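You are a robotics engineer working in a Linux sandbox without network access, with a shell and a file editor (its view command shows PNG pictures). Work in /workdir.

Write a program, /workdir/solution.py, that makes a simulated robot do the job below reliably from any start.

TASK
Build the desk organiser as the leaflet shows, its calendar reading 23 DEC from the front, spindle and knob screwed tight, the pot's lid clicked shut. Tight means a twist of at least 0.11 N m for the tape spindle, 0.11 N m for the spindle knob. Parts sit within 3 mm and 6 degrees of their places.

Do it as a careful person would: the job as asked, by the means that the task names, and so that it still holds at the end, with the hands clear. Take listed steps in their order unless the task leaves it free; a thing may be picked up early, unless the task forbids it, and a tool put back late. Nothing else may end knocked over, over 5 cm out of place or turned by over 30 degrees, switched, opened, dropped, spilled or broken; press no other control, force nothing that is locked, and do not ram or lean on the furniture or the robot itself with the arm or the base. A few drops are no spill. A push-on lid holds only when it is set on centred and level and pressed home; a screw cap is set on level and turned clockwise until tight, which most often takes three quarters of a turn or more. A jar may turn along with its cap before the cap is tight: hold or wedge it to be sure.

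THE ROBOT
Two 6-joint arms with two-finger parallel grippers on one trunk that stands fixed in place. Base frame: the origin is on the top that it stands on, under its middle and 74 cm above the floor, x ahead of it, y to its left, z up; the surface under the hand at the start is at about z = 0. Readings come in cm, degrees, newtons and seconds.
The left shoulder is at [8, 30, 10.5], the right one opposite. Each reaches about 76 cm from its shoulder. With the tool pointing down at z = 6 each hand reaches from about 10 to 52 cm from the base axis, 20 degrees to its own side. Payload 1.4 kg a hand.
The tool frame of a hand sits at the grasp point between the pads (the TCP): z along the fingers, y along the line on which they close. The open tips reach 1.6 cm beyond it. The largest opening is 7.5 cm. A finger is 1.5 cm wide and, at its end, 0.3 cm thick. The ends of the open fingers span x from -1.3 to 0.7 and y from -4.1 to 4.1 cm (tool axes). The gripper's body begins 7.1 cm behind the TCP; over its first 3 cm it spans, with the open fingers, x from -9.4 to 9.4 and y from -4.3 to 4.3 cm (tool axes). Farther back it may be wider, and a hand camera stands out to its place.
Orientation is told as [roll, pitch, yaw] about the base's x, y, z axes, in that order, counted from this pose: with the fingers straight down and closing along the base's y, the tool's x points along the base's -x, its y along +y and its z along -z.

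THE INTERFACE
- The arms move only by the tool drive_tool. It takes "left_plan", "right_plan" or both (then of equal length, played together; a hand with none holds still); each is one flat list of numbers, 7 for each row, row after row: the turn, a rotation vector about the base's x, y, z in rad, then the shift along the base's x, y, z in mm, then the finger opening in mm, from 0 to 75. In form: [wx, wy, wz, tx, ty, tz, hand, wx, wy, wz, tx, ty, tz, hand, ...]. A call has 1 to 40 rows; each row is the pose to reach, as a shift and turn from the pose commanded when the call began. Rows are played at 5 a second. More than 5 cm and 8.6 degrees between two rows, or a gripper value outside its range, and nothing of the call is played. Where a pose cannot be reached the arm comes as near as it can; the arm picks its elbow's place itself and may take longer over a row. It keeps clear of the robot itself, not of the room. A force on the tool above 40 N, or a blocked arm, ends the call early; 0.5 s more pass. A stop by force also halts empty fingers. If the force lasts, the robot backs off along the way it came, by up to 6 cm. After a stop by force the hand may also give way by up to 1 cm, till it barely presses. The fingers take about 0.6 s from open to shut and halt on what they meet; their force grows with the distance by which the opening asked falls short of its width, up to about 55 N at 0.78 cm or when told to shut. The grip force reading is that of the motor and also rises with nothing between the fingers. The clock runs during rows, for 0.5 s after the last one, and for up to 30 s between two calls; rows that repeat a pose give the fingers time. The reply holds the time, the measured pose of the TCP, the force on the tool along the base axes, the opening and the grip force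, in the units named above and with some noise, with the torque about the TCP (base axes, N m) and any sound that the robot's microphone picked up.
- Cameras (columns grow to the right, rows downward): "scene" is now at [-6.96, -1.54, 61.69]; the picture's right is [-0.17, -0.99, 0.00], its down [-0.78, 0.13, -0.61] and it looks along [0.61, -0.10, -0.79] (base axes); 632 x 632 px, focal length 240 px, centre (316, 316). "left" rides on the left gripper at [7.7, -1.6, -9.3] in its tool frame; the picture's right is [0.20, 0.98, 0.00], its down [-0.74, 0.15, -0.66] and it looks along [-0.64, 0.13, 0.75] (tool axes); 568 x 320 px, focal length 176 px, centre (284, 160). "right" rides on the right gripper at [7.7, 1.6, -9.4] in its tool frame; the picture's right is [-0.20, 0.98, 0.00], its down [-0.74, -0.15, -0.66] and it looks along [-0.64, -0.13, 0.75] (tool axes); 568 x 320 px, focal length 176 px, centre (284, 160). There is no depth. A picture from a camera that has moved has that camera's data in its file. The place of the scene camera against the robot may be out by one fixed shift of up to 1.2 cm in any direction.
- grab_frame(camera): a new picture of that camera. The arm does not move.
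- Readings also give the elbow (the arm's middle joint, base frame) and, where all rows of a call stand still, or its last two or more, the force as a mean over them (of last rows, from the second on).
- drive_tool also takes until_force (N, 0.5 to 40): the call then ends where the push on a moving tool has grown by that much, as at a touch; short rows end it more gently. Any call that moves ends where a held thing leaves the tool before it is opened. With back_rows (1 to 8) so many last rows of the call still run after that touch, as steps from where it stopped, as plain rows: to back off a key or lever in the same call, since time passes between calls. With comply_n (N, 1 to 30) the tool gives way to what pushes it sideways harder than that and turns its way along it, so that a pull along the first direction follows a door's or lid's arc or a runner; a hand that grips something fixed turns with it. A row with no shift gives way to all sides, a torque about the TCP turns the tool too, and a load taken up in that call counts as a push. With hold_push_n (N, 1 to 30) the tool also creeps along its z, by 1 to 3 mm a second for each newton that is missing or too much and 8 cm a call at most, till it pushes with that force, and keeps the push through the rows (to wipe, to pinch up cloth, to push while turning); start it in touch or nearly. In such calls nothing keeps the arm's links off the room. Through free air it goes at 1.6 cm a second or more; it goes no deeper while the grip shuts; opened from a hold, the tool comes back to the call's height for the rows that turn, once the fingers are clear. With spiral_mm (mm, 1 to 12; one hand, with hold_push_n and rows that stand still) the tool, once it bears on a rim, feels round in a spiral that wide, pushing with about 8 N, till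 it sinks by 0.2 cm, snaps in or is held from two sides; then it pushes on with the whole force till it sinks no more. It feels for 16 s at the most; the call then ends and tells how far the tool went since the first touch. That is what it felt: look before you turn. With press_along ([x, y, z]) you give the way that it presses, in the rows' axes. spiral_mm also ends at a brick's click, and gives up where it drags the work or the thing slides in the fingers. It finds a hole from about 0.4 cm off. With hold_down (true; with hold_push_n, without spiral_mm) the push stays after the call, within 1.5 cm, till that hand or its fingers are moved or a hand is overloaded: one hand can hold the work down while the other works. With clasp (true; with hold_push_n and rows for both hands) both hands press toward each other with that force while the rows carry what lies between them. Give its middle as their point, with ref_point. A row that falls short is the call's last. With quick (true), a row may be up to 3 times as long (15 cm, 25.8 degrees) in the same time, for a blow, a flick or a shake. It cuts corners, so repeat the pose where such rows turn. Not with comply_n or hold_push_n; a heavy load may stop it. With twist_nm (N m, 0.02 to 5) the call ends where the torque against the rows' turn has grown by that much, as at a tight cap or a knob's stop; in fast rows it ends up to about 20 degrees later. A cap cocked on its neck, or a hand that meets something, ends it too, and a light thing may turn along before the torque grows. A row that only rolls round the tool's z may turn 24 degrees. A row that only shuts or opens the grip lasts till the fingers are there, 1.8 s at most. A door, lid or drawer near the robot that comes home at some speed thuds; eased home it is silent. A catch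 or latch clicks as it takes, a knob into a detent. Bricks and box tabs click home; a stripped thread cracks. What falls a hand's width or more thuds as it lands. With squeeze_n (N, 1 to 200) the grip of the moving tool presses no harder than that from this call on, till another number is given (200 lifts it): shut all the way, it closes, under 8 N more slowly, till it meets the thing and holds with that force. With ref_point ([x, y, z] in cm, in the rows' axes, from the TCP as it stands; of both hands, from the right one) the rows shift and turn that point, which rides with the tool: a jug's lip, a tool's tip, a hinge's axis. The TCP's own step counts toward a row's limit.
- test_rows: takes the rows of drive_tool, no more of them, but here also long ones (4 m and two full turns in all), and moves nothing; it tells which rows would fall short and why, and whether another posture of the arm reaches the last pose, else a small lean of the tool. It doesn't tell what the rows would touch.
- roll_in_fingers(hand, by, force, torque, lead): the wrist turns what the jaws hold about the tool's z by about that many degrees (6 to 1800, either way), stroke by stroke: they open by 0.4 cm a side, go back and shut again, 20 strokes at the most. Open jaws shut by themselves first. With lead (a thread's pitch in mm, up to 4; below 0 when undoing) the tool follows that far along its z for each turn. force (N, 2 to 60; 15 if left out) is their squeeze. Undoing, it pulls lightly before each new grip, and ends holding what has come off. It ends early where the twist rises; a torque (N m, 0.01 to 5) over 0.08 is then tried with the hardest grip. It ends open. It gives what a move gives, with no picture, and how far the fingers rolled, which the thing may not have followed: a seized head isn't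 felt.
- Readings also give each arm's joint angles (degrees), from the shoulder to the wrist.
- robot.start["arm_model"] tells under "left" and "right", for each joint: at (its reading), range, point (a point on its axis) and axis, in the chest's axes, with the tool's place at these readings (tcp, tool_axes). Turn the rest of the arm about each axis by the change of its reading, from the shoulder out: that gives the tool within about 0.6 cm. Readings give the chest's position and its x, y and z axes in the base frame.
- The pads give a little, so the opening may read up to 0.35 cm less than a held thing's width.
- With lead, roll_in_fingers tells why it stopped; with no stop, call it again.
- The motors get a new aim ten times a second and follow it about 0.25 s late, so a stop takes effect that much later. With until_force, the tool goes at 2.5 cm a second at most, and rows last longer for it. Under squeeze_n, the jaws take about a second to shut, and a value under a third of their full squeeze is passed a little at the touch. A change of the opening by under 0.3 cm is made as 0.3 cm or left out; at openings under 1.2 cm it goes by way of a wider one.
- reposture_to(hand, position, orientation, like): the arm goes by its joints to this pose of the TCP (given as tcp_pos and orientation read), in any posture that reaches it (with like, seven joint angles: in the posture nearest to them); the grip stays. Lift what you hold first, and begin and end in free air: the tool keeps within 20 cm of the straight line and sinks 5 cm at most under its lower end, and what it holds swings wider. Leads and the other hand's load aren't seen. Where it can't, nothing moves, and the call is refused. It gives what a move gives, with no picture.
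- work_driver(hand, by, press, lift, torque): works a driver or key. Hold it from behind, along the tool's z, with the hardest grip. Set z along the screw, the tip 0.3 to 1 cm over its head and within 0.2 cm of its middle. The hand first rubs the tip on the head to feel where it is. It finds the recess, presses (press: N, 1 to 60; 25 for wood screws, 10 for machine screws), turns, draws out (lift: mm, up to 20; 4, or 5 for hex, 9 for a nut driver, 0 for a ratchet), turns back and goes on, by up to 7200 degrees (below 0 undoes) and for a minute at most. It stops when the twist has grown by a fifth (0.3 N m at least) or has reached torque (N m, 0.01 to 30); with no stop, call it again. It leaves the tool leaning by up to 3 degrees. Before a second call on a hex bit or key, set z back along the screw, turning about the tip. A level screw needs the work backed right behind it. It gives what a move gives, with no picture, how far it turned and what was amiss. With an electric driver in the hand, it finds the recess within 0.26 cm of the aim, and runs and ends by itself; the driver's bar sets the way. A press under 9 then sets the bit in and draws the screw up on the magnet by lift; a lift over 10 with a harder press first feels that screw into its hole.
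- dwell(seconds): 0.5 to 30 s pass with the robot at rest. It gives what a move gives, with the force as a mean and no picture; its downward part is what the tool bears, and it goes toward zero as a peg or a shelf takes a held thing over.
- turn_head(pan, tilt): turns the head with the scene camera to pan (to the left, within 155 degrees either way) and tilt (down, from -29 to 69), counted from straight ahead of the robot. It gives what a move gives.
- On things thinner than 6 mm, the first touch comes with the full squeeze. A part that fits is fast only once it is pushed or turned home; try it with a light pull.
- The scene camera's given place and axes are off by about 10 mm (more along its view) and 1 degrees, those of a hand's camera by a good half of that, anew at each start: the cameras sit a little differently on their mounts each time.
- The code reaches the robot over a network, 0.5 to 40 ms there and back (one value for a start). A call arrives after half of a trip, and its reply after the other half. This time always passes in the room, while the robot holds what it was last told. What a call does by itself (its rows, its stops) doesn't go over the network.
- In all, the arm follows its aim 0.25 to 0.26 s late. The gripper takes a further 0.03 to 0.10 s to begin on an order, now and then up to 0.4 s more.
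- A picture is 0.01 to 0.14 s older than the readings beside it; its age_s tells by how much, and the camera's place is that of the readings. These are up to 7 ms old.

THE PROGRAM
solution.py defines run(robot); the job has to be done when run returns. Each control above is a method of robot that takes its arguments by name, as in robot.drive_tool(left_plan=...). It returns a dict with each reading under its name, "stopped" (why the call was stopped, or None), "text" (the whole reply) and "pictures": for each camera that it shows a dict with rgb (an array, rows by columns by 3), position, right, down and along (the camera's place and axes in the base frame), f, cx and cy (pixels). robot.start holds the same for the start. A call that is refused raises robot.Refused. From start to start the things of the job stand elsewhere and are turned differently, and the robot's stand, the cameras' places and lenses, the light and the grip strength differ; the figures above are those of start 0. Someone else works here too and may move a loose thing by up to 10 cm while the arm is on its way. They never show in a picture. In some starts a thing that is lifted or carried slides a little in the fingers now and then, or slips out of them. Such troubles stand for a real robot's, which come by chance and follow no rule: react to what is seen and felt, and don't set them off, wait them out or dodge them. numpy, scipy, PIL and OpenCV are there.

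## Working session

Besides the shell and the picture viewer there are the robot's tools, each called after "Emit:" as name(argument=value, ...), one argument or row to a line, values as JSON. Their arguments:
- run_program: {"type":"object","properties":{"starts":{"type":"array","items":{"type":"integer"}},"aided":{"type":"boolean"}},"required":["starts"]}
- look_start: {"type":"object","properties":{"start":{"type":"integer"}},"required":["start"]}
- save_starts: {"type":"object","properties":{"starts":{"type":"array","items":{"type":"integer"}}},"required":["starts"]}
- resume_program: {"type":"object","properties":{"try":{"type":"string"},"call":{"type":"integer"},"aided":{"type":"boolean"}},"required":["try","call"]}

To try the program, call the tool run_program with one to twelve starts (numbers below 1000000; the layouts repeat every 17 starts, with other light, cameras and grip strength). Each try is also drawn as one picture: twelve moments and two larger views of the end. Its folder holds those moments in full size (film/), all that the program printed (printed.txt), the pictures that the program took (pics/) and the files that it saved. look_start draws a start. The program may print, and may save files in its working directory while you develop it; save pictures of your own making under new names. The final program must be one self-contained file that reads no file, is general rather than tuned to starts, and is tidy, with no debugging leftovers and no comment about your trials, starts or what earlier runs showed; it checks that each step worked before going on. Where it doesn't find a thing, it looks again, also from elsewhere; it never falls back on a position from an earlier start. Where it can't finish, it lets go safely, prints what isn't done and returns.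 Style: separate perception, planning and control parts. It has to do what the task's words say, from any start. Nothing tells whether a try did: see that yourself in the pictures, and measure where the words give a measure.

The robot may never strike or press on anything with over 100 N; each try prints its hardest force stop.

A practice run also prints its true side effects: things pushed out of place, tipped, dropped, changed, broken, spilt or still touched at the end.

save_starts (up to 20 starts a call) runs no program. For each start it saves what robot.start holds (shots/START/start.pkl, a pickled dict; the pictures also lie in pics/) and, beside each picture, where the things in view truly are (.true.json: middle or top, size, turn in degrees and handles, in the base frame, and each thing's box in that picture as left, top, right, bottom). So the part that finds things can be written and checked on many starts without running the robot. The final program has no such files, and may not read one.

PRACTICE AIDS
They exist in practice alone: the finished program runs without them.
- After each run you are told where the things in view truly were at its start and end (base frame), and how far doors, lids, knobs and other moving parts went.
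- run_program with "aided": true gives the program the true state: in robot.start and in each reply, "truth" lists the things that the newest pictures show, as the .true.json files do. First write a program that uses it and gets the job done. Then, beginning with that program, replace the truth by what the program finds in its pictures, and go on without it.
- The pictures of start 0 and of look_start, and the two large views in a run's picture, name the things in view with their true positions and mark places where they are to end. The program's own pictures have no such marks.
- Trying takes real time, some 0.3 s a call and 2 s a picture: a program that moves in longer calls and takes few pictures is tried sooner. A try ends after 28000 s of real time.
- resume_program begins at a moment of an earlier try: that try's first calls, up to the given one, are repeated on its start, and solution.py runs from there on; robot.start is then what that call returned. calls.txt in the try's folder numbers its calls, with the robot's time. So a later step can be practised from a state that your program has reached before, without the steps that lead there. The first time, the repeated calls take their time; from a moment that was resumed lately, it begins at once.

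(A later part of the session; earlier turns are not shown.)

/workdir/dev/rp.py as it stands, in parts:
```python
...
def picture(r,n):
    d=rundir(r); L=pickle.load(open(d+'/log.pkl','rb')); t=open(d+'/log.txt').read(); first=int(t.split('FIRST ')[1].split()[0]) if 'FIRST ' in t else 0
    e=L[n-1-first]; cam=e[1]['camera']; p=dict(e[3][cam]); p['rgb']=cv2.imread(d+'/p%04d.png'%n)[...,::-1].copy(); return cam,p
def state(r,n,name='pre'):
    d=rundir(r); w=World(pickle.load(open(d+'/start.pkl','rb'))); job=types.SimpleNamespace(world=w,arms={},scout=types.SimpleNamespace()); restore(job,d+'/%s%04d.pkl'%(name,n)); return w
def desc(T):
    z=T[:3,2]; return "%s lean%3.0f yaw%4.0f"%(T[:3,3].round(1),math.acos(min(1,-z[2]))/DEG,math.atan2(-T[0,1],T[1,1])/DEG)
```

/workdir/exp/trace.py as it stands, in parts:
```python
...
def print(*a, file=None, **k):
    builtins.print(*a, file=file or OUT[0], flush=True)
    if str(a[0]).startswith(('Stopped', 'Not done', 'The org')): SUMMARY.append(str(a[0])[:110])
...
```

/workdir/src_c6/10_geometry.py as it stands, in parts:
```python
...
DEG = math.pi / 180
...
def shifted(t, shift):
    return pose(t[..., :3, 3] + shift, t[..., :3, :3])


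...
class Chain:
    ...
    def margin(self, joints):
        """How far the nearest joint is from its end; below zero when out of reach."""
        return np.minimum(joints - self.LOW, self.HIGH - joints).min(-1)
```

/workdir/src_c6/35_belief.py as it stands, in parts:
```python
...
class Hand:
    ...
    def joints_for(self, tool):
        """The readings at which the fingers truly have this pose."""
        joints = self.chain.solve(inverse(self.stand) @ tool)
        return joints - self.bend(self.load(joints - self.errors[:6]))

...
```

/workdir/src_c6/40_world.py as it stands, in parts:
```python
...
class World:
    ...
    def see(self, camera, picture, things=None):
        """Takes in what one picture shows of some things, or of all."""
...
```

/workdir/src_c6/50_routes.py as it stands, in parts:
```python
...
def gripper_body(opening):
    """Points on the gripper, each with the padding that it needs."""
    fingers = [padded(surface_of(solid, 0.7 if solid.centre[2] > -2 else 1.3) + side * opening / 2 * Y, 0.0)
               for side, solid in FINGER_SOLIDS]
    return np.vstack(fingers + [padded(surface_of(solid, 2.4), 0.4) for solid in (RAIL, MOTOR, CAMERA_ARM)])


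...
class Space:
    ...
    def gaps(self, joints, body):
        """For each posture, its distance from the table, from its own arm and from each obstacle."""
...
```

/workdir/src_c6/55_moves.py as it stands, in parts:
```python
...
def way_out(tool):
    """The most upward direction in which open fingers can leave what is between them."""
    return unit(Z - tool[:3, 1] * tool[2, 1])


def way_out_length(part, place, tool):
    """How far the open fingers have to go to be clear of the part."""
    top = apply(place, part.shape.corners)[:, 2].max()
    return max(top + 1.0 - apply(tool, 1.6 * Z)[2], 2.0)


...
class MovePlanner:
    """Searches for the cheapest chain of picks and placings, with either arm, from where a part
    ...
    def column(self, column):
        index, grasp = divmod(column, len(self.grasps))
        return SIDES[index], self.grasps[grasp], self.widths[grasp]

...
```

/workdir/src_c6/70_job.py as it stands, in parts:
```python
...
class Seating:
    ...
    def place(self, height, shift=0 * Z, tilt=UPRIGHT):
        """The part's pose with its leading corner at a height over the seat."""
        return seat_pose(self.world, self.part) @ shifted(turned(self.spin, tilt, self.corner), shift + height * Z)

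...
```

```bash
cd /workdir; cat src/30_vision.py; cat exp/trace.py; cat mk.sh dev/d4.py dev/rp.py
```

```text
# ---------------------------------------------------------------------------
# Perception: pictures, and fitting a shape to the edges in a picture
# ---------------------------------------------------------------------------

# Hue and its tolerance, then the ranges of saturation and of brightness (the table is 1).
COLOURS = {
    "teal": (180, 17, 0.33, 1.1, 0.05, 1.4),
    "orange": (23, 10, 0.6, 1.1, 0.2, 1.8),
    "yellow": (47, 10, 0.55, 1.1, 0.15, 1.6),
    "pink": (333, 17, 0.25, 0.8, 0.2, 1.7),
    "green": (144, 16, 0.33, 1.1, 0.12, 1.2),
    "blue": (234, 15, 0.35, 1.1, 0.12, 1.3),
    "white": (0, 180, -0.1, 0.17, 0.3, 2.0),
    "brown": (10, 16, 0.1, 0.66, 0.08, 0.66),
    "wood": (32, 7, 0.22, 0.64, 0.2, 1.6),
    "metal": (0, 180, -0.1, 0.24, 0.1, 2.0),
    "black": (0, 180, -0.1, 0.4, -0.1, 0.36),
}


def ramp(value, width):
    return np.clip(0.5 + value / width, 0, 1)


class View:
    """One picture, balanced so that the table is white. The methods take points in the camera's axes."""

    def __init__(self, camera, picture, white=None):
        self.camera = camera
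        self.rgb = picture["rgb"]
        self.focal = picture["f"]
        self.centre = np.array([picture["cx"], picture["cy"]]) - 0.5
        self.white = self.find_white(white)
        self.balanced = (self.rgb / self.white).astype(np.float32)
        self.linear = self.balanced ** 1.5
        self.hsv = cv2.cvtColor(cv2.GaussianBlur(self.balanced, (0, 0), 0.7), cv2.COLOR_RGB2HSV)
        self.matches = {}

    def find_white(self, earlier):
        pixels = self.rgb[::4, ::4].reshape(-1, 3).astype(float) + 1
        tinted = pixels if earlier is None else pixels / unit(earlier)
        pale = pixels[tinted.min(1) > (0.78 if earlier is None else 0.86) * tinted.max(1)]
        if len(pale) < 200:
            return np.full(3, 190.0) if earlier is None else earlier
        white = np.median(pale[pale.sum(1) >= np.percentile(pale.sum(1), 75)], axis=0)
        return white if earlier is None else unit(unit(white) + 2 * unit(earlier)) * norm(white)

    def match(self, colour):
        """How well each pixel fits a colour, from 0 to 1."""
        if colour == "print" and colour not in self.matches:
            grey = self.balanced.mean(2)
            busy = cv2.GaussianBlur(abs(grey - cv2.medianBlur(grey, 5)) / (grey + 0.3), (0, 0), 2)
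            self.matches[colour] = ramp(busy - 0.012, 0.012)
        if colour not in self.matches:
            hue, spread, pale, rich, dark, bright = COLOURS[colour]
            h, s, v = cv2.split(self.hsv)
            fit = ramp(spread + 3 * (spread == 180) - abs(wrap(h - hue, 360)), 6)
            fit *= ramp(s - pale, 0.1) * ramp(rich - s, 0.1) * ramp(v - dark, 0.06) * ramp(bright - v, 0.15)
            self.matches[colour] = fit.astype(np.float32)
        return self.matches[colour]

    def project(self, points):
        return points[..., :2] / np.maximum(points[..., 2:], 0.5) * self.focal + self.centre

    def shows(self, points, border=3):
        pixel, (rows, columns) = self.project(points), self.rgb.shape[:2]
        return ((points[..., 2] > 1.5) & (pixel.min(-1) > border)
                & (pixel[..., 0] < columns - 1 - border) & (pixel[..., 1] < rows - 1 - border))

    def hull(self, points):
        """The outline of some points, in sixteenths of a pixel."""
        return cv2.convexHull(np.rint(16 * self.project(points)).astype(np.int32))

    def fill(self, colour, corners, covered):
        """How well a colour fills the outline of some corners and is absent round it."""
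        hull = self.hull(corners)
        x, y, columns, rows = np.array(cv2.boundingRect(hull)) // 16
        ring = max(2, min(columns, rows) // 6)
        low = np.maximum((x - ring, y - ring), 0)
        window = np.s_[low[1]:max(y + rows + ring + 2, 0), low[0]:max(x + columns + ring + 2, 0)]
        free, match = ~covered[window], self.match(colour)[window]
        if not free.any():
            return 0.0
        marks = np.zeros(free.shape, np.uint8)
        cv2.polylines(marks, [hull - 16 * low], True, 1, 2 * int(ring), shift=4)
        cv2.fillConvexPoly(marks, hull - 16 * low, 2, shift=4)
        inside, around = match[free & (marks == 2)], match[free & (marks == 1)]
        area = cv2.contourArea(hull) / 256 + 1
        return (inside.sum() / (0.6 * len(inside) + 0.4 * area)
                - 0.8 * around.sum() / (len(around) + 1) * min(1, len(inside) / area))

    @staticmethod
    def sample(image, pixels):
        return cv2.remap(image, pixels.astype(np.float32), None, cv2.INTER_LINEAR, borderMode=cv2.BORDER_REPLICATE)


def hidden(points, blockers):
    """Which points (camera axes) lie behind the blockers: (solid, its pose, margin)."""
    mask = np.zeros(len(points), bool)
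    rays = unit(points)
    for solid, place, margin in blockers:
        centre = apply(place, solid.centre)
        near = ~mask & (norm(centre) ** 2 - (rays @ centre) ** 2 < (solid.radius + margin + 0.3) ** 2)
        if near.any():
            back = inverse(place)
            mask[near] = solid.hides(back[:3, 3], apply(back, points[near]), margin)
    return mask


class EdgeProbe:
    """The edges of a shape that a camera should see, and the picture's evidence across each."""

    STEP = 0.5
    BLOOM = 0.2

    def __init__(self, view, shape, place, up, blockers):
        rows = shape.edges
        points = apply(place, rows[:, :3])
        tangent, face_a, face_b = (rows[:, i:i + 3] @ place[:3, :3].T for i in (3, 6, 9))
        rays = unit(points)
        facing_a, facing_b = -(rays * face_a).sum(1), -(rays * face_b).sum(1)
        both = np.minimum(facing_a, facing_b) > 0
        kind = np.where(both, rows[:, 13], rows[:, 12])
        keep = (np.maximum(facing_a, facing_b) > 0) & (kind != UNSEEN)
        keep &= ~both | (np.minimum(facing_a, facing_b) > 0.12)
        facing = max(rows[keep, 14].sum(), 1e-6)
        keep &= view.shows(points)
        keep[keep] = ~hidden(points[keep], blockers + [(s, place, -0.03) for s in shape.solids])
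        self.share = rows[keep, 14].sum() / facing

        rise = (face_a - face_b) @ up
        outward = np.where(both[:, None], (face_b - face_a) * np.where(rise < 0, -1, 1)[:, None], face_a + face_b)
        plane = np.cross(tangent, rays)
        plane *= np.sign((plane * outward).sum(1))[:, None]
        spacing = rows[:, 14] * np.linalg.norm(plane, axis=1) * view.focal / np.maximum(points[:, 2], 1)
        keep &= np.diff(np.floor(np.cumsum(np.minimum(spacing, 1) * keep)), prepend=0) > 0

        self.view, self.shape = view, shape
        self.local = rows[keep, :3]
        self.normal = unit(plane[keep, :2])
        self.outline = kind[keep] == OUTLINE
        self.either_way = (both & (abs(rise) < 0.5))[keep]
        self.length = np.clip(spacing[keep], 1, 3)
        across = ((view.project(points[keep]) - view.project(place[:3, 3])) * self.normal).sum(1)
        self.line = np.unique(np.rint(np.arctan2(*self.normal.T) / (20 * DEG)) + 20 * np.rint(across / 5), return_inverse=True)[1]

    def slopes(self, place):
        """How each edge moves across itself, in pixels, as the shape is nudged."""
        points = apply(place, self.local)
        depth = points[:, 2:]
        pull = np.c_[self.normal / depth, -(self.normal * points[:, :2]).sum(1, keepdims=True) / depth ** 2]
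        pull = pull @ place[:3, :3] * self.view.focal
        return np.c_[pull, np.cross(self.local, pull)]

    def read(self, place, reach):
        """Offsets across the edges, and for each the edge strength, its likeness and its sign."""
        view = self.view
        offsets = np.arange(-reach - 2, reach + 2.01, self.STEP)
        line = view.project(apply(place, self.local))[:, None] + offsets[:, None] * self.normal[:, None]
        along = (self.normal[:, ::-1] * [1, -1])[:, None]
        colour = sum(view.sample(view.linear, line + k * along) for k in (-1, 0, 1)) / 3
        match = view.sample(view.match(self.shape.colour), line)
        change = colour[:, 5:-3] - colour[:, 3:-5]
        level = (colour[:, 6:-2] + colour[:, 2:-6]).mean(2) + 0.12
        darkening = -change.mean(2)
        shade = np.where(self.either_way[:, None], abs(darkening), np.maximum(darkening, -0.5 * darkening))
        strength = np.where(self.outline[:, None], np.sqrt((change ** 2).mean(2)), shade)
        inside, outside = match[:, :-8], match[:, 8:]
        likeness = np.where(self.outline[:, None], (0.2 + 0.8 * inside) * (1 - 0.4 * outside),
                            0.2 + 0.8 * np.maximum(inside, outside))
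        return offsets[4:-4], strength, np.tanh(strength / level / 0.06) * likeness, np.tanh(4 * darkening / level)

    def nearest(self, place, spread):
        """The best edge near each sample: its offset and how convincing it is."""
        offsets, strength, likeness, darkening = self.read(place, math.ceil(2 * spread + 1))
        left, middle, right = strength[:, :-2], strength[:, 1:-1], strength[:, 2:]
        merit = ((middle > left) & (middle >= right)) * likeness[:, 1:-1]
        rank = merit * np.sqrt(middle) * np.exp(-0.5 * (offsets[1:-1] / spread) ** 2)
        at = np.arange(len(merit)), rank.argmax(1)
        curve = np.minimum(left[at] - 2 * middle[at] + right[at], -1e-9)
        fine = np.clip(0.5 * (left[at] - right[at]) / curve, -0.5, 0.5) * self.STEP
        return offsets[1:-1][at[1]] + fine - self.BLOOM * darkening[:, 1:-1][at], merit[at]

    def best_step(self, place, covariance, random):
        """A coarse search among the nudges that the covariance allows."""
        slopes = self.slopes(place)
        spread = np.sqrt(((slopes @ covariance) * slopes).sum(1))
        offsets, _, likeness, _ = self.read(place, int(np.clip(3 * np.median(spread), 4, 40)))
        few = np.unique(np.linspace(0, len(slopes) - 1, 250).astype(int))
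        slopes, likeness = slopes[few], np.pad(likeness[few], ((0, 0), (1, 1)))
        weights = np.linalg.inv(covariance + 1e-12 * np.eye(6))
        mean, scatter = np.zeros(6), covariance * 1.5
        for count in (2500, 800, 500, 400, 300, 300):
            blur = max(0.25 * math.sqrt(np.median(((slopes @ scatter) * slopes).sum(1))), 0.5) / self.STEP
            field = ndimage.gaussian_filter1d(likeness, blur, axis=1, mode="constant")
            field[:, [0, -1]] = 0
            steps = mean + random.standard_normal((count, 6)) @ np.linalg.cholesky(scatter + 1e-12 * np.eye(6)).T
            columns = np.rint((steps @ slopes.T - offsets[0]) / self.STEP).astype(int) + 1
            score = field[np.arange(len(few)), np.clip(columns, 0, field.shape[1] - 1)] @ self.length[few]
            score *= np.exp(-0.004 * ((steps @ weights) * steps).sum(1))
            best = steps[np.argsort(-score)[:30]]
            mean, scatter = best.mean(0), 1.2 * np.cov(best.T) + 0.08 * scatter
        return mean


class Fit:
    """A shape fitted to one picture, starting from an expected pose and its covariance."""

    # The error, in pixels, that all the samples along one line have in common.
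    LINE_ERROR = 0.25

    def __init__(self, view, shape, expected, covariance, up, blockers):
        self.place, self.step = expected, np.zeros(6)
        self.information, self.wish = np.zeros((6, 6)), np.zeros(6)
        self.quality = self.length = self.share = self.surprise = 0.0
        random = np.random.default_rng(0)
        for share in (1, 0.1, 0.01):
            probe = EdgeProbe(view, shape, self.place, up, blockers)
            if probe.length.sum() < 15:
                return
            slopes = probe.slopes(self.place)
            if np.median(((slopes @ covariance) * slopes).sum(1)) * share < 1:
                break
            self.step = self.step + probe.best_step(self.place, covariance * share, random)
            self.place = nudged(expected, self.step)
        for spread in (2.5, 1.5, 1.0, 1.0):
            if spread > 1:
                probe = EdgeProbe(view, shape, self.place, up, blockers)
            if probe.length.sum() < 15:
                return
            self.refine(probe, spread, expected, covariance)
        self.probe = probe

    def refine(self, probe, spread, expected, covariance):
        offset, merit = probe.nearest(self.place, spread)
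        slopes = probe.slopes(self.place)
        offset = offset + slopes @ self.step
        slopes = np.c_[slopes, probe.outline]
        swell = 0.0
        for _ in range(3):
            self.misses = offset - slopes @ np.r_[self.step, swell]
            weight = merit * probe.length / (1 + (self.misses / (0.5 * spread)) ** 2) ** 2
            weight /= 1 + self.LINE_ERROR ** 2 * np.bincount(probe.line, weight)[probe.line]
            normal, right = slopes.T @ (slopes * weight[:, None]), slopes.T @ (weight * offset)
            stiffness = normal[6, 6] + 1 / 0.15 ** 2
            self.information = normal[:6, :6] - np.outer(normal[6, :6], normal[6, :6]) / stiffness
            self.wish = right[:6] - normal[6, :6] * right[6] / stiffness
            pull = np.linalg.solve(np.eye(6) + self.information @ covariance, self.wish)
            self.step = covariance @ pull
            self.surprise = float(self.step @ pull)
            swell = (right[6] - normal[6, :6] @ self.step) / stiffness
        self.place = nudged(expected, self.step)
        self.agrees = (abs(self.misses) < 0.8) & (merit > 0.12)
        self.length, self.share = float(probe.length.sum()), probe.share
        self.quality = float(probe.length @ self.agrees) / self.length


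# ---- development only ----
import pickle, time, os
np.set_printoptions(precision=2, suppress=True, linewidth=200)
T0 = time.process_time(); NCALL = [0]; JOB = [None]; WALL = collections.Counter()
_init = Job.__init__
def init(self, robot):
    _init(self, robot); JOB[0] = self
    if ONLY: self.parts = [p for p in self.parts if any(o in p.name for o in ONLY)]
class DevStop(BaseException): pass
RUBS = [0]
Job.__init__ = init
import sys, builtins
OUT = [open('log.txt', 'w'), sys.stdout]; SUMMARY = []
def print(*a, file=None, **k):
    builtins.print(*a, file=file or OUT[0], flush=True)
    if str(a[0]).startswith(('Stopped', 'Not done', 'The org')): SUMMARY.append(str(a[0])[:110])
def trace(*a):
    RUBS[0] += a[0] == 'rubbed'
    if a[0] == 'SETBACK':
        SUMMARY.append("%d %s" % (NCALL[0], str(a[1]).replace("the ", "")[:45]))
        if len(SUMMARY) > MAXSET: raise DevStop
    print(' ', *[round(float(x), 2) if isinstance(x, (float, np.floating)) else x for x in a])
def desc(T):
    z = T[:3, 2]; return '%s lean%.0f yaw%.0f' % (T[:3, 3].round(1), math.acos(min(1, -z[2])) / DEG, math.atan2(-T[0, 1], T[1, 1]) / DEG)
def trace_move(job, part, m):
    dest = m.spot if m.spot is not None else seat_pose(job.world, part) @ m.spin
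    print('MOVE call %d cpu %d %s %s %s -> %s %s' % (NCALL[0], time.process_time() - T0, part.name, m.side, desc(part.pose @ m.grasp), desc(dest @ m.grasp), 'seat' if m.spot is None else 'spot'), flush=True)
    snapshot(JOB[0])
def snapshot(job, name='snap'):
    w = job.world; S = dict(cov=w.belief.covariance, busy=job.scout.busy, world={k: getattr(w, k) for k in ('mounts', 'whites', 'looks')}, members=[], arms={s: (a.command, a.opening) for s, a in job.arms.items()})
    for m in w.belief.members:
        d = {k: v for k, v in m.__dict__.items() if k not in ('belief', 'kind', 'shape', 'chain', 'parent')}
        if hasattr(m, 'parent'): d['parent'] = None if m.parent is None else w.belief.members.index(m.parent)
        S['members'].append(d)
    pickle.dump(S, open(name + '%04d.pkl' % NCALL[0], 'wb'))
def restore(job, path):
    S = pickle.load(open(path, 'rb')); w = job.world; w.belief.covariance = S['cov']; job.scout.busy = S['busy']; w.__dict__.update(S['world'])
    for m, d in zip(w.belief.members, S['members']):
        if 'known' in d: d['placed'] = d.pop('known')
        if 'joints' in d: d.setdefault('reading', d['joints'])
        m.__dict__.update(d)
        if d.get('parent') is not None: m.parent = w.belief.members[d['parent']]
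    for s, a in job.arms.items(): a.command, a.opening = S['arms'][s]
def trace_view(w, v):
    k = 2; a = cv2.resize((255 * (v.rgb / 255.) ** .75).astype('u1'), None, fx=k, fy=k, interpolation=cv2.INTER_CUBIC); C = w.cameras[v.camera].pose
    for t in w.known():
        P = inverse(C) @ t.pose
        if not v.shows(apply(P, t.shape.edges[::8, :3])).any(): continue
        pr = EdgeProbe(v, t.shape, P, C[2, :3], w.blockers(v, t))
        for x, y in v.project(apply(P, pr.local)): cv2.circle(a, (int((x + .5) * k * 4), int((y + .5) * k * 4)), 3, (0, 255, 0) if t.seen == w.looks else (255, 0, 0), -1, cv2.LINE_AA, 2)
    cv2.imwrite('o%04d.jpg' % NCALL[0], (a if v.camera == 'scene' else a[::-1, ::-1])[..., ::-1])
    odd = [t.name + ('' if t.known else ':missing') + ('' if t.sure or not t.known else '?') + ('' if t.legible else ':illegible') for t in w.things.values() if not t.fixture and not (t.sure and t.legible) or not t.known]
    print('  look', NCALL[0], v.camera, ', '.join(odd), flush=True)
class Spy:
    def __init__(s, robot): s.robot = robot; s.start = robot.start; s.Refused = robot.Refused; s.log = []; s.clock = 0
    def __getattr__(s, name):
        def call(**kw):
            t = time.time(); r = getattr(s.robot, name)(**kw); NCALL[0] += 1; WALL[name] += time.time() - t
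            if name == 'grab_frame' and JOB[0]: snapshot(JOB[0], 'pre')
            cv2.imwrite('p%04d.png' % NCALL[0], list(r['pictures'].values())[0]['rgb'][..., ::-1]) if name == 'grab_frame' else None
            s.log.append((name, kw, {k: v for k, v in r.items() if k != 'pictures'}, {c: {k: v for k, v in p.items() if k != 'rgb'} for c, p in r.get('pictures', {}).items()}))
            if name != 'grab_frame':
                s.clock = r['clock']
                if s.clock > CLOCK: raise DevStop
                keys = ('clock', 'left', 'right', 'chest', 'head pan', 'stops so far')
                extra = [l for l in r['text'].split('\n') if l.strip() and not l.startswith(keys)]
                side = kw.get('hand') or ('left' if 'left_plan' in kw else 'right')
                if extra or r['stopped'] or VERBOSE: print('   >', NCALL[0], name, {k: v for k, v in kw.items() if 'plan' not in k}, 't', r['clock'], 'F', r.get(side + '_wrist_force'), 'grip', r.get(side + '_opening'), r.get(side + '_gripper_force'), 'STOP' if r['stopped'] else '', extra, flush=True)
            return r
        return call
VERBOSE = False; RESUME = None; ONLY = None; CLOCK = 1700; MAXSET = 8; HOOK = None
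real_run = run
def run(robot):
    spy = Spy(robot)
    try:
        if RESUME:
            NCALL[0] = int(RESUME[-8:-4]); print('FIRST', NCALL[0]); spy.start = pickle.load(open(os.path.dirname(RESUME) + '/start.pkl', 'rb'))
            Scout.begin = lambda self: restore(JOB[0], RESUME)
        pickle.dump(spy.start, open('start.pkl', 'wb'))
        if HOOK: job = Job(spy); job.scout.begin(); return HOOK(job)
        real_run(spy)
    except DevStop: SUMMARY.append('DEVSTOP')
    except Exception as e:
        import traceback; traceback.print_exc(file=OUT[0]); SUMMARY.append('EXCEPTION %r' % e)
    finally:
        pickle.dump(spy.log, open('log.pkl', 'wb')); print('calls', NCALL[0], 'cpu', time.process_time() - T0, {k: round(v) for k, v in WALL.items()}, file=OUT[0])
        builtins.print('calls %d t %d rubs %d; ' % (NCALL[0], spy.clock, RUBS[0]) + '; '.join(SUMMARY)[-500:])
#!/bin/bash
# usage: mk.sh ['python lines appended']  -> development build of solution.py
cd /workdir; ./b.sh src/*.py exp/trace.py; printf '%s\n' "$1" >> solution.py; python3 -m py_compile solution.py
from rp import *
run,n,name=sys.argv[1],int(sys.argv[2]),sys.argv[3]
w=state(run,n); cam,p=picture(run,n); w.see(cam,p); t=w.things[name]
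print([x.name for x in w.known() if not (x.sure or x.fixture)], t.pose[:3,3].round(2), t.pose[:3,:3].round(2).tolist(),t.votes.round(1))
for gap in (0.7,0.35):
    P=MovePlanner(w,t,gap); print('src',np.isfinite(P.costs[P.roles=='source']).sum(),'seat',np.isfinite(P.costs[P.roles=='seat']).sum())
    t0=time.time(); m=P.first_move(); print(m and (m.side,desc(t.pose@m.grasp),m.spot is None),time.time()-t0,len(P.exact),len(P.places))
    for role in ('source','seat','spot'):
        e=[P.costs[x] for x in P.exact if P.roles[x[0]]==role]; print(role,len(e),np.isfinite(e).sum(), np.round(sorted(e)[:3],1))
    c,ch=P.cheapest(); print(c)
    for a,col,b in ch: s,g,_=P.column(col); print(s,desc(P.places[a]@g),desc(P.places[b]@g),P.costs[a,col].round(1),P.costs[b,col].round(1),(a,col) in P.exact,(b,col) in P.exact)
from t1 import *
import types
src=open('/workdir/exp/trace.py').read(); exec(src[src.index('def restore'):src.index('def trace_view')])
def rundir(r): return sorted(glob.glob('/workdir/runs/%s*'%r),key=len)[0]
def picture(r,n):
    d=rundir(r); L=pickle.load(open(d+'/log.pkl','rb')); t=open(d+'/log.txt').read(); first=int(t.split('FIRST ')[1].split()[0]) if 'FIRST ' in t else 0
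    e=L[n-1-first]; cam=e[1]['camera']; p=dict(e[3][cam]); p['rgb']=cv2.imread(d+'/p%04d.png'%n)[...,::-1].copy(); return cam,p
def state(r,n,name='pre'):
    d=rundir(r); w=World(pickle.load(open(d+'/start.pkl','rb'))); job=types.SimpleNamespace(world=w,arms={},scout=types.SimpleNamespace()); restore(job,d+'/%s%04d.pkl'%(name,n)); return w
def desc(T):
    z=T[:3,2]; return "%s lean%3.0f yaw%4.0f"%(T[:3,3].round(1),math.acos(min(1,-z[2]))/DEG,math.atan2(-T[0,1],T[1,1])/DEG)
```

```bash
cd /workdir; ls runs | tail -15; cd dev; export OMP_NUM_THREADS=1; grep -n "MOVE\|SETBACK" ../runs/020_start58/log.txt | tail -22; python3 d4.py 020_start58 339 "yellow divider"
```

```text
016_start35
017_start24
019_start41
020_start34
020_start37
020_start38
020_start39
020_start40
020_start43
020_start44
020_start48
020_start52
020_start54
020_start58
020_start69
172:MOVE call 180 cpu 24 blue roll right [ 15.7 -46.6   2.9] lean0 yaw-60 -> [ 20.3 -27.9   7.1] lean0 yaw-5 seat
194:MOVE call 195 cpu 26 knob right [ 26.4 -56.7   2.7] lean0 yaw0 -> [ 20.2 -27.9   8.9] lean0 yaw35 seat
249:MOVE call 251 cpu 30 teal divider left [21.6 32.3  8.9] lean15 yaw91 -> [30.7 -5.8  9.3] lean15 yaw-96 seat
252:  SETBACK something has moved
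253:MOVE call 254 cpu 30 teal divider left [23.4 32.1  8.9] lean12 yaw-90 -> [30.7 -5.8  9.3] lean15 yaw-96 seat
256:  SETBACK something has moved
257:MOVE call 256 cpu 31 teal divider left [23.2 32.3  9. ] lean15 yaw-90 -> [30.7 -5.8  9.3] lean15 yaw-96 seat
322:MOVE call 312 cpu 35 orange divider left [34.2 32.1  6.5] lean7 yaw91 -> [27.6 -5.6  7.8] lean8 yaw-96 seat
325:  SETBACK something has moved
326:MOVE call 314 cpu 35 orange divider left [34.1 32.1  6.6] lean7 yaw91 -> [27.6 -5.6  7.8] lean8 yaw-96 seat
338:  SETBACK the orange divider has slid in the fingers
339:MOVE call 322 cpu 36 orange divider left [27.7 -5.6 11.5] lean14 yaw-96 -> [27.6 -5.8  7.3] lean8 yaw-96 seat
363:  SETBACK there is no way to take the yellow divider to its place
364:  SETBACK there is no way to take the yellow divider to its place
365:  SETBACK there is no way to take the yellow divider to its place
366:  SETBACK there is no way to take the yellow divider to its place
367:  SETBACK there is no way to take the yellow divider to its place
368:  SETBACK there is no way to take the yellow divider to its place
369:  SETBACK there is no way to take the yellow divider to its place
370:  SETBACK there is no way to take the yellow divider to its place
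371:  SETBACK there is no way to take the yellow divider to its place
372:  SETBACK there is no way to take the yellow divider to its place
[] [17.3  31.53  3.64] [[0.03, 1.0, 0.01], [-1.0, 0.03, 0.01], [0.01, -0.01, 1.0]] [-0.]
src 38 seat 28
None 0.11192989349365234 28 4
source 18 0 [inf inf inf]
seat 10 10 [0.2 0.3 0.5]
spot 0 0 []
inf
src 38 seat 28
None 0.08903646469116211 28 4
source 18 0 [inf inf inf]
seat 10 10 [0.2 0.3 0.5]
spot 0 0 []
inf
```

```bash
cd /workdir; awk '/MOVE call 3[3-9]/{f=1} f' runs/020_start44/log.txt | grep -v "^   >" | head -90
```

```text
MOVE call 346 cpu 32 teal cube right [39.2 -8.2  3.2] lean15 yaw-22 -> [ 27.4 -14.5   4.7] lean15 yaw-6 seat
  look 350 right yellow cup:illegible
  pick teal cube seen False [-0.   -0.01 -0.  ] [0.01 0.01 0.03]
  SETBACK the teal cube was not made out
  view teal cube [39.51 -8.33  1.79] right
  look 353 right yellow cup:illegible
MOVE call 353 cpu 33 teal cube right [39.2 -8.2  3.2] lean15 yaw-22 -> [ 27.4 -14.5   4.7] lean15 yaw-6 seat
  look 355 right yellow cup:illegible
  pick teal cube seen False [-0.   -0.01 -0.  ] [ 0.   -0.    0.01]
  SETBACK the teal cube was not made out
  view teal cube [39.5  -8.33  1.79] right
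  look 358 right yellow cup:illegible
MOVE call 358 cpu 34 teal cube right [39.2 -8.2  3.2] lean15 yaw-21 -> [ 27.3 -14.5   4.7] lean15 yaw-6 seat
  look 360 right yellow cup:illegible
  pick teal cube seen False [-0. -0.  0.] [0.   0.   0.01]
  SETBACK the teal cube was not made out
  view teal cube [39.5  -8.33  1.78] right
  look 363 right yellow cup:illegible
MOVE call 363 cpu 35 teal cube right [39.1 -8.2  3.2] lean15 yaw-21 -> [ 27.3 -14.5   4.7] lean15 yaw-6 seat
  look 365 right yellow cup:illegible
  pick teal cube seen False [-0. -0. -0.] [-0.    0.    0.01]
  SETBACK the teal cube was not made out
  view teal cube [39.5  -8.33  1.78] right
  look 368 right yellow cup:illegible
MOVE call 368 cpu 37 teal cube right [39.1 -8.2  3.2] lean15 yaw-21 -> [ 27.3 -14.5   4.7] lean15 yaw-6 seat
  look 370 right yellow cup:illegible
  pick teal cube seen False [-0. -0. -0.] [-0.    0.    0.01]
  SETBACK the teal cube was not made out
  view teal cube [39.5  -8.33  1.78] right
  look 373 right yellow cup:illegible
MOVE call 373 cpu 38 teal cube right [39.1 -8.2  3.2] lean15 yaw-21 -> [ 27.3 -14.5   4.7] lean15 yaw-6 seat
  look 375 right yellow cup:illegible
  pick teal cube seen False [-0. -0. -0.] [-0.  0.  0.]
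  SETBACK the teal cube was not made out
  view teal cube [39.5  -8.32  1.78] right
  look 378 right yellow cup:illegible
MOVE call 378 cpu 39 teal cube right [39.1 -8.2  3.2] lean15 yaw-21 -> [ 27.3 -14.5   4.7] lean15 yaw-6 seat
  look 380 right yellow cup:illegible
  pick teal cube seen False [-0. -0. -0.] [-0. -0.  0.]
  SETBACK the teal cube was not made out
  view teal cube [39.5  -8.32  1.78] right
  look 383 right yellow cup:illegible
MOVE call 383 cpu 41 teal cube right [39.1 -8.2  3.2] lean15 yaw-21 -> [ 27.3 -14.5   4.7] lean15 yaw-6 seat
  look 385 right yellow cup:illegible
  pick teal cube seen False [-0. -0.  0.] [-0.  0.  0.]
  SETBACK the teal cube was not made out
  view teal cube [39.5  -8.32  1.78] right
  look 388 right yellow cup:illegible
MOVE call 388 cpu 42 teal cube right [39.1 -8.2  3.2] lean15 yaw-21 -> [ 27.3 -14.5   4.7] lean15 yaw-6 seat
  look 390 right yellow cup:illegible
  pick teal cube seen False [-0. -0.  0.] [-0.  0.  0.]
  SETBACK the teal cube was not made out
  view teal cube [39.5  -8.32  1.78] right
  look 393 right yellow cup:illegible
MOVE call 393 cpu 43 teal cube right [39.1 -8.2  3.2] lean14 yaw-21 -> [ 27.3 -14.5   4.7] lean15 yaw-6 seat
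  look 395 right yellow cup:illegible
  pick teal cube seen False [-0. -0. -0.] [-0.  0.  0.]
  SETBACK the teal cube was not made out
  view teal cube [39.5  -8.32  1.78] right
  look 398 right yellow cup:illegible
MOVE call 398 cpu 44 teal cube right [39.1 -8.2  3.2] lean14 yaw-21 -> [ 27.3 -14.5   4.7] lean15 yaw-6 seat
  look 400 right yellow cup:illegible
  pick teal cube seen False [-0. -0.  0.] [-0.  0.  0.]
  SETBACK the teal cube was not made out
  view teal cube [39.5  -8.31  1.78] right
  look 403 right yellow cup:illegible
MOVE call 403 cpu 46 teal cube right [39.1 -8.2  3.2] lean14 yaw-21 -> [ 27.3 -14.5   4.7] lean15 yaw-6 seat
  look 405 right yellow cup:illegible
  pick teal cube seen False [-0. -0.  0.] [-0.  0.  0.]
  SETBACK the teal cube was not made out
Stopped: the teal cube could not be fitted: the teal cube was not made out.
Not done: teal cube, orange cube, month bar, pot, lid, teal cup, orange cup, yellow cup.
calls 407 cpu 46.619074412 {'drive_tool': 1649, 'grab_frame': 127}
```

```bash
cd /workdir; cat dev/ov.py; python3 dev/ov.py 020_start44 f 353 355; python3 dev/ov.py 020_start44 f 353 355 >/dev/null; ls v
```

```text
import sys,cv2,numpy as np,glob
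# ov.py RUN calls... [c=crop] : sheet of overlay pictures
run=sorted(glob.glob('/workdir/runs/%s*'%sys.argv[1]),key=len)[0]; ims=[]; crop=False
for a in sys.argv[2:]:
    if a=='c': crop=True; continue
    if a=='f': crop=False; continue
    im=cv2.imread(run+'/o%04d.jpg'%int(a))
    if im is None: print('no',a); continue
    if im.shape[0]>700: im=cv2.resize(im[380:948,200:1210],(1136,640))
    im=im[130:550,360:780] if crop else im
    im=cv2.resize(im,None,fx=1.2 if crop else .8,fy=1.2 if crop else .8,interpolation=cv2.INTER_AREA); cv2.putText(im,a,(5,20),0,.7,(0,255,255),2); ims.append(im)
rows=[[]]
for im in ims:
    if sum(x.shape[1] for x in rows[-1])+im.shape[1]>2030: rows.append([])
    rows[-1].append(im)
rows=[np.hstack([np.pad(x,((0,512-x.shape[0]),(0,0),(0,0))) for x in r]) for r in rows]; W=max(r.shape[1] for r in rows)
cv2.imwrite('/workdir/v/a.png',np.vstack([np.pad(r,((0,0),(0,W-r.shape[1]),(0,0))) for r in rows]))
a.png
a1.png
a7.png
b.png
m0.png
m1.png
m2.png
```

View /workdir/v/a.png

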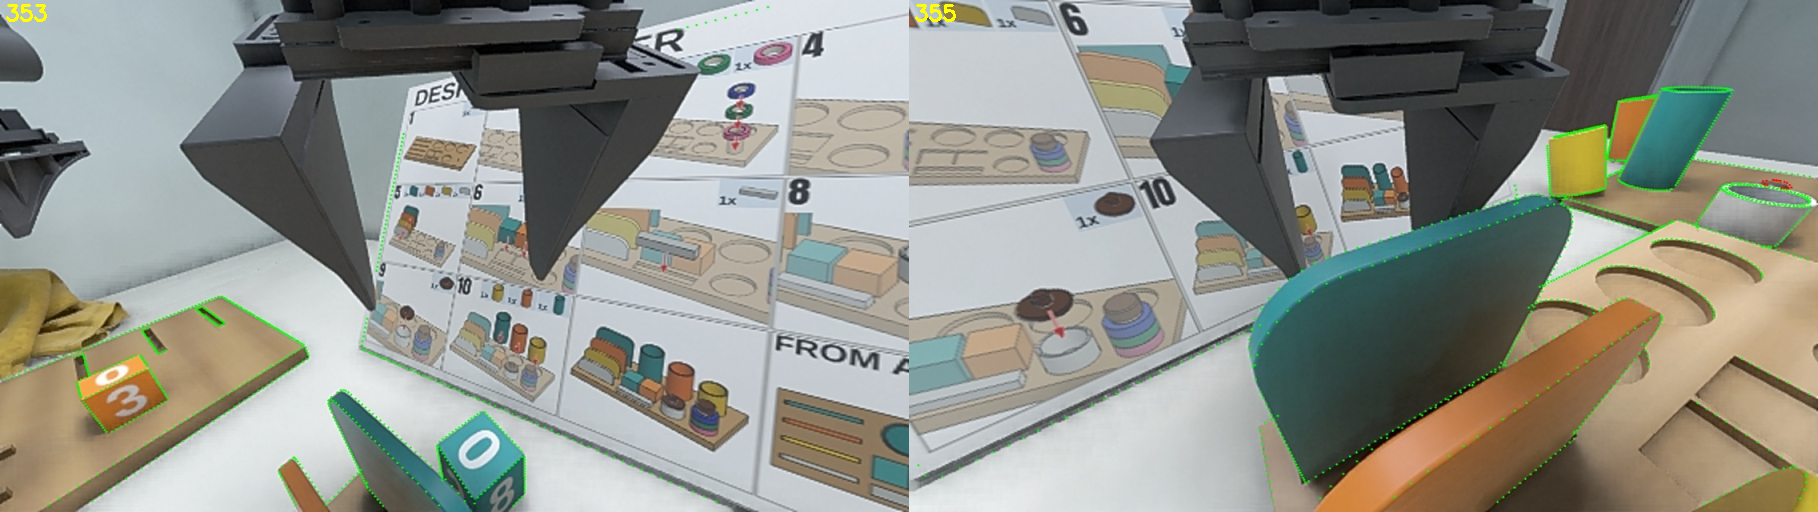

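```bash
cd /workdir; grep -H "MOVE.*divider" runs/*/log.txt | awk '{print}' | grep "left \[1[0-9]\.\|right \[1[0-9]\." | cut -c1-170; grep -h "MOVE.*cube" runs/020_start44/log.txt | head -3
cat > dev/d8.py <<'E'
from rp import *
run,n,name=sys.argv[1],int(sys.argv[2]),sys.argv[3]
w=state(run,n); cam,p=picture(run,n); w.see(cam,p); t=w.things[name]
P=MovePlanner(w,t,0.7)
for row,col in zip(*np.nonzero(np.isfinite(P.costs[P.roles=='source']))):
    side,grasp,width=P.column(col); sp=P.spaces[side]; place=P.places[row]; tool=place@grasp
    L=way_out_length(t,place,tool); j=sp.hand.joints_for(shifted(tool,np.linspace(0,L,6)[:,None]*way_out(tool)))
    g=sp.gaps(j,gripper_body(2.0)).min(0); print(side,desc(tool),(j[0]/DEG).round(),'margin',(sp.hand.chain.margin(j).min()/DEG).round(1),'table',g[0].round(1),'own',g[1].round(1),'obs',g[2:].min().round(1))
E
cd dev; OMP_NUM_THREADS=1 python3 d8.py 020_start58 339 "yellow divider"; grep -h "out of reach" ../runs/*/log.txt | cut -c1-420 | head -12
```

```text
runs/016_start30/log.txt:MOVE call 241 cpu 26 yellow divider left [19.9 34.4  5.9] lean7 yaw92 -> [26.9 -5.1  6.2] lean8 yaw-90 seat
runs/020_start38/log.txt:MOVE call 235 cpu 25 yellow divider left [18.5 33.2  5.9] lean8 yaw95 -> [25.2 -6.9  6.3] lean8 yaw-88 seat
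MOVE call 346 cpu 32 teal cube right [39.2 -8.2  3.2] lean15 yaw-22 -> [ 27.4 -14.5   4.7] lean15 yaw-6 seat
MOVE call 353 cpu 33 teal cube right [39.2 -8.2  3.2] lean15 yaw-22 -> [ 27.4 -14.5   4.7] lean15 yaw-6 seat
MOVE call 358 cpu 34 teal cube right [39.2 -8.2  3.2] lean15 yaw-21 -> [ 27.3 -14.5   4.7] lean15 yaw-6 seat
left [17.3 31.6  5.9] lean 23 yaw -88 [ 17. -31. 141.  77.  22. 107.] margin 2.4 table 4.1 own -1.1 obs 2.5
left [17.3 31.8  6.3] lean 23 yaw -88 [ 18. -31. 139.  78.  22. 108.] margin 2.2 table 4.6 own -1.0 obs 3.0
left [17.3 31.6  5.9] lean 15 yaw -88 [  7. -34. 141.  74.  15.  96.] margin 5.2 table 4.1 own -1.2 obs 2.5
left [17.3 31.7  6.4] lean 15 yaw -88 [  7. -34. 140.  75.  15.  97.] margin 5.1 table 4.6 own -1.1 obs 3.0
left [17.3 31.6  5.9] lean  8 yaw -88 [ -4. -34. 142.  72.   8.  85.] margin 7.1 table 4.2 own -1.2 obs 2.6
left [17.3 31.6  6.4] lean  8 yaw -88 [ -3. -34. 141.  73.   8.  86.] margin 7.0 table 4.7 own -1.1 obs 3.1
left [17.3 31.5  5.9] lean  1 yaw -88 [-14. -33. 142.  71.   1.  75.] margin 8.0 table 4.3 own -1.2 obs 2.7
left [17.3 31.5  6.4] lean  1 yaw -88 [-14. -33. 141.  72.   1.  75.] margin 8.0 table 4.8 own -1.1 obs 3.2
left [17.3 31.5  5.9] lean  7 yaw -88 [-23. -29. 142.  71.  -6.  66.] margin 8.3 table 4.2 own -1.0 obs 2.6
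left [17.3 31.5  6.4] lean  7 yaw -88 [-23. -29. 141.  72.  -6.  66.] margin 8.3 table 4.7 own -0.9 obs 3.1
left [17.3 31.5  5.9] lean 15 yaw -88 [-30. -24. 142.  71. -12.  58.] margin 8.0 table 4.2 own -0.9 obs 2.6
left [17.3 31.4  6.4] lean 15 yaw -88 [-30. -24. 141.  72. -12.  58.] margin 8.0 table 4.7 own -0.8 obs 3.1
left [17.3 31.5  5.9] lean 22 yaw -88 [-36. -18. 141.  71. -17.  51.] margin 7.5 table 4.2 own -0.7 obs 2.2
left [17.3 31.3  6.3] lean 22 yaw -88 [-36. -18. 140.  72. -16.  51.] margin 7.5 table 4.6 own -0.6 obs 2.7
left [17.3 31.4  5.9] lean 30 yaw -88 [-41. -11. 141.  71. -21.  45.] margin 6.9 table 4.2 own -0.5 obs 1.6
left [17.3 31.2  6.3] lean 30 yaw -88 [-41. -11. 140.  73. -20.  44.] margin 6.8 table 4.6 own -0.4 obs 1.6
left [17.3 31.4  5.8] lean 37 yaw -88 [-44.  -3. 140.  72. -24.  39.] margin 6.2 table 4.2 own -0.3 obs 0.3
left [17.3 31.1  6.2] lean 37 yaw -88 [-45.  -3. 139.  73. -23.  39.] margin 6.1 table 4.6 own -0.2 obs 0.7
left [17.3 31.4  5.9] lean 30 yaw  92 [ -15.  -29.  141.   78.  -28. -108.] margin 1.1 table 4.1 own -1.3 obs 2.5
left [17.3 31.2  6.3] lean 30 yaw  92 [ -16.  -29.  140.   80.  -28. -109.] margin 0.8 table 4.5 own -1.2 obs 2.9
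left [17.3 31.5  5.9] lean 22 yaw  92 [ -5. -33. 141.  75. -22. -96.] margin 4.3 table 4.1 own -1.4 obs 2.5
left [17.3 31.3  6.3] lean 22 yaw  92 [ -6. -33. 140.  76. -22. -97.] margin 4.1 table 4.6 own -1.4 obs 3.0
left [17.3 31.5  5.9] lean 15 yaw  92 [  6. -34. 141.  73. -15. -85.] margin 6.7 table 4.1 own -1.5 obs 2.5
left [17.3 31.4  6.4] lean 15 yaw  92 [  5. -34. 140.  74. -15. -86.] margin 6.6 table 4.6 own -1.4 obs 3.0
left [17.3 31.5  5.9] lean  7 yaw  92 [ 16. -34. 142.  71.  -8. -75.] margin 8.1 table 4.2 own -1.4 obs 2.6
left [17.3 31.5  6.4] lean  7 yaw  92 [ 16. -34. 141.  72.  -8. -75.] margin 8.1 table 4.7 own -1.4 obs 3.1
left [17.3 31.5  5.9] lean  1 yaw  92 [ 25. -31. 141.  70.  -1. -66.] margin 8.7 table 4.3 own -1.3 obs 2.7
left [17.3 31.5  6.4] lean  1 yaw  92 [ 25. -31. 140.  72.  -1. -66.] margin 8.7 table 4.8 own -1.2 obs 3.2
left [17.3 31.6  5.9] lean  8 yaw  92 [ 33. -27. 141.  70.   6. -57.] margin 8.6 table 4.2 own -1.1 obs 2.6
left [17.3 31.6  6.4] lean  8 yaw  92 [ 34. -27. 140.  71.   6. -57.] margin 8.6 table 4.7 own -1.1 obs 3.1
left [17.3 31.6  5.9] lean 15 yaw  92 [ 40. -21. 141.  70.  11. -50.] margin 8.0 table 4.2 own -0.9 obs 2.6
left [17.3 31.7  6.4] lean 15 yaw  92 [ 40. -21. 139.  72.  11. -50.] margin 8.0 table 4.7 own -0.8 obs 3.1
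left [17.3 31.6  5.9] lean 23 yaw  92 [ 45. -14. 140.  71.  15. -44.] margin 7.3 table 4.2 own -0.7 obs 2.6
left [17.3 31.8  6.3] lean 23 yaw  92 [ 46. -14. 139.  72.  15. -43.] margin 7.3 table 4.6 own -0.6 obs 3.0
left [17.3 31.6  5.9] lean 30 yaw  92 [ 49.  -7. 139.  72.  19. -38.] margin 6.4 table 4.2 own -0.5 obs 2.6
left [17.3 31.9  6.3] lean 30 yaw  92 [ 50.  -7. 138.  73.  19. -37.] margin 6.4 table 4.6 own -0.4 obs 3.0
left [17.3 31.7  5.8] lean 38 yaw  92 [ 53.   0. 138.  73.  22. -32.] margin 5.6 table 4.2 own -0.2 obs 2.6
left [17.3 32.   6.2] lean 38 yaw  92 [ 53.   0. 137.  74.  22. -32.] margin 5.4 table 4.6 own -0.1 obs 3.0
  SETBACK a place is out of reach
```

```bash
cd /workdir; ls -t dev | head -30; ls -t exp | head; ls runs | head -40; ls runs/018* | head -20
```

```text
d8.py
pg.py
d7.py
fk.py
bs2.py
d6.py
vs.py
d5.py
sf3.py
gb.py
bq_016_start19.pkl
bq_016_start28.pkl
bq.py
sf2.py
sf.pkl
sf.py
vs2.pkl
vs2.py
d4.py
bs.py
d3.py
p3.py
rt.py
qz.py
qq.py
q.py
cc.py
sl.py
jq.py
cl.py
trace.py
selfhook.py
e4.py
e3.py
common1.py
e2.py
e1.py
002_start0
003_start2
003_start9
004_start0
005_start1
005_start13
005_start16
005_start3
005_start4
005_start5
005_start7
005_start9
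006_start16
007_start16
008_start16
009_start16
010_start0
010_start1
010_start2
010_start3
011_start16
011_start2
011_start5
011_start7
012_start0
012_start1
012_start16
012_start3
012_start4
012_start9
013_start0
013_start1
013_start10
013_start6
013_start8
013_start9
014_start17
014_start18
014_start20
014_start21ls: cannot access 'runs/018*': No such file or directory
```

```bash
cd /workdir; cat exp/selfhook.py; cat dev/sf.py dev/sf2.py dev/sf3.py; cd dev; OMP_NUM_THREADS=1 python3 sf3.py | tail -30
```

```text
def HOOK(job):
    arm = job.arms['right']; ch = arm.chain; rob = job.scout.robot.robot; out = []
    arm.travel(arm.hand.joints_for(hand_pose((32, -30, 20), 0, 10 * DEG)))
    origin = ch.forward(arm.command)
    for z, lean, roll in itertools.product((3, 7, 12, 18), (0, 20, 45), (0, 12, -12, 25, -25, 40, -40, 60, 90, -90)):
        if lean and roll in (12, -12, -25, -40, -90): continue
        tools = np.array([hand_pose((8 + r, -30, z), 0, lean * DEG) @ pose(rotation=rot_z(roll * DEG)) for r in np.arange(24, 4.4, -0.5) + 0.33 * lean])
        turns = Rotation.from_matrix(tools[:, :3, :3] @ origin[:3, :3].T).as_rotvec()
        plan = np.c_[turns, 10 * (tools[:, :3, 3] - origin[:3, 3]), np.full(len(tools), 40)]
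        try: r = rob.test_rows(right_plan=plan.ravel().tolist()); text = r['text']
        except rob.Refused as e: text = 'REFUSED ' + str(e)
        out.append((z, lean, roll, ch.solve(tools), text))
    pickle.dump(out, open('self.pkl', 'wb'))
from rp import *
import re
from scipy.optimize import least_squares
O=pickle.load(open('../runs/017_start24/self.pkl','rb')); ch=Chain((8,-30)); B=[]
for z,lean,roll,q,text in O:
    m=re.search(r'\(row (\d+): ([^;]*); short by ([\d.]+) cm',text)
    if not m: print(z,lean,roll,'free',text[:60]); continue
    i=int(m[1])-1; r=24-.5*i+.33*lean
    print(z,lean,roll,'r',r,m[2][:28],m[3],(q[i]/DEG).round(0)) if 'body' not in m[2] or roll in (0,-12,12,40,-40,90) else 0
    if 'body' in m[2] and i: B.append((z,lean,roll,r,q[i],q[i-1]))
pickle.dump(B,open('sf.pkl','wb'))
from rp import *
B=pickle.load(open('sf.pkl','rb')); ch=Chain((8,-30)); body=gripper_body(4.0)
def seg(p,a,b):
    t=np.clip((p-a)@(b-a)/((b-a)@(b-a)),0,1); return np.linalg.norm(p-a-t[:,None]*(b-a),axis=1),t
for z,lean,roll,r,q,q0 in B:
    pts,_,tool=ch.frames(q0); c=apply(tool,body[:,:3]); 
    d,t=seg(c,pts[1],pts[2]); d-=body[:,3]; i=d.argmin(); e,u=seg(c,pts[0],pts[0]+10*Z); e-=body[:,3]; k=e.argmin()
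    cam=apply(tool,np.array([[8.5,1.6,-10.5]])); dc,tc=seg(cam,pts[1],pts[2])
    print(z,lean,roll,r+.5,'upper %.1f t%.2f'%(d[i],t[i]),body[i,:3].round(1),'turret %.1f'%e[k],body[k,:3].round(1),'cam %.1f'%dc[0])
from rp import *
B=pickle.load(open('sf.pkl','rb')); ch=Chain((8,-30))
def seg(p,a,b):
    t=np.clip((p-a)@(b-a)/((b-a)@(b-a)),0,1); return norm(p-a-t*(b-a))
for z,lean,roll,r,q,q0 in B:
    pts,_,tool=ch.frames(q0)
    cam=apply(tool,np.array([8.3,1.6,-10.]))
    print(z,lean,roll,r+.5,'cam %.1f %.1f'%(seg(cam,pts[1],pts[2]),norm(cam-pts[1])),'axis %.1f'%seg(pts[1],apply(tool,np.array([0,0,1.])),apply(tool,np.array([0,0,-9.]))),'palm %.1f'%norm(apply(tool,np.array([-1,0,-6.]))-pts[1]))
3 0 90 11.0 cam 15.7 15.7 axis 11.1 palm 11.2
3 0 -90 11.0 cam 13.3 13.3 axis 11.1 palm 11.2
3 20 0 18.1 cam 7.1 7.1 axis 15.1 palm 17.1
3 20 25 14.100000000000001 cam 6.8 6.8 axis 11.1 palm 13.0
3 20 60 11.600000000000001 cam 10.5 10.5 axis 8.7 palm 10.3
3 20 90 12.600000000000001 cam 14.5 14.5 axis 9.8 palm 10.9
7 0 0 11.5 cam 5.5 7.4 axis 11.5 palm 12.7
7 0 12 9.0 cam 5.1 7.4 axis 9.0 palm 10.3
7 0 -12 12.0 cam 5.5 7.4 axis 12.0 palm 13.2
7 0 25 6.0 cam 5.6 8.4 axis 6.0 palm 7.4
7 0 -25 11.5 cam 5.8 7.6 axis 11.5 palm 12.7
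7 0 40 7.5 cam 8.3 9.8 axis 7.6 palm 8.7
7 0 -40 9.5 cam 6.3 8.2 axis 9.5 palm 10.6
7 0 60 9.5 cam 12.2 12.7 axis 9.6 palm 10.4
7 0 90 10.5 cam 16.5 16.5 axis 10.6 palm 10.9
7 0 -90 10.5 cam 14.0 14.3 axis 10.6 palm 10.9
7 20 0 16.6 cam 6.4 6.4 axis 14.4 palm 15.7
7 20 60 12.100000000000001 cam 11.7 11.8 axis 10.3 palm 10.9
7 20 90 13.100000000000001 cam 16.0 16.0 axis 11.3 palm 11.4
7 45 0 19.85 cam 7.5 7.5 axis 13.8 palm 16.4
12 0 0 6.5 cam 4.9 11.8 axis 6.5 palm 10.6
12 0 12 5.0 cam 5.4 12.3 axis 5.0 palm 9.6
12 0 -12 7.0 cam 4.7 11.6 axis 7.0 palm 11.0
12 0 25 6.0 cam 7.2 12.7 axis 6.1 palm 10.2
12 0 -25 6.5 cam 5.0 11.9 axis 6.5 palm 10.6
12 0 40 7.5 cam 9.8 13.6 axis 7.6 palm 11.2
12 0 -40 7.5 cam 7.0 12.4 axis 7.6 palm 11.2
12 0 60 8.5 cam 13.1 15.5 axis 8.6 palm 11.8
12 0 90 9.0 cam 17.2 18.2 axis 9.2 palm 11.8
12 0 -90 9.0 cam 14.7 16.5 axis 9.2 palm 11.8
```

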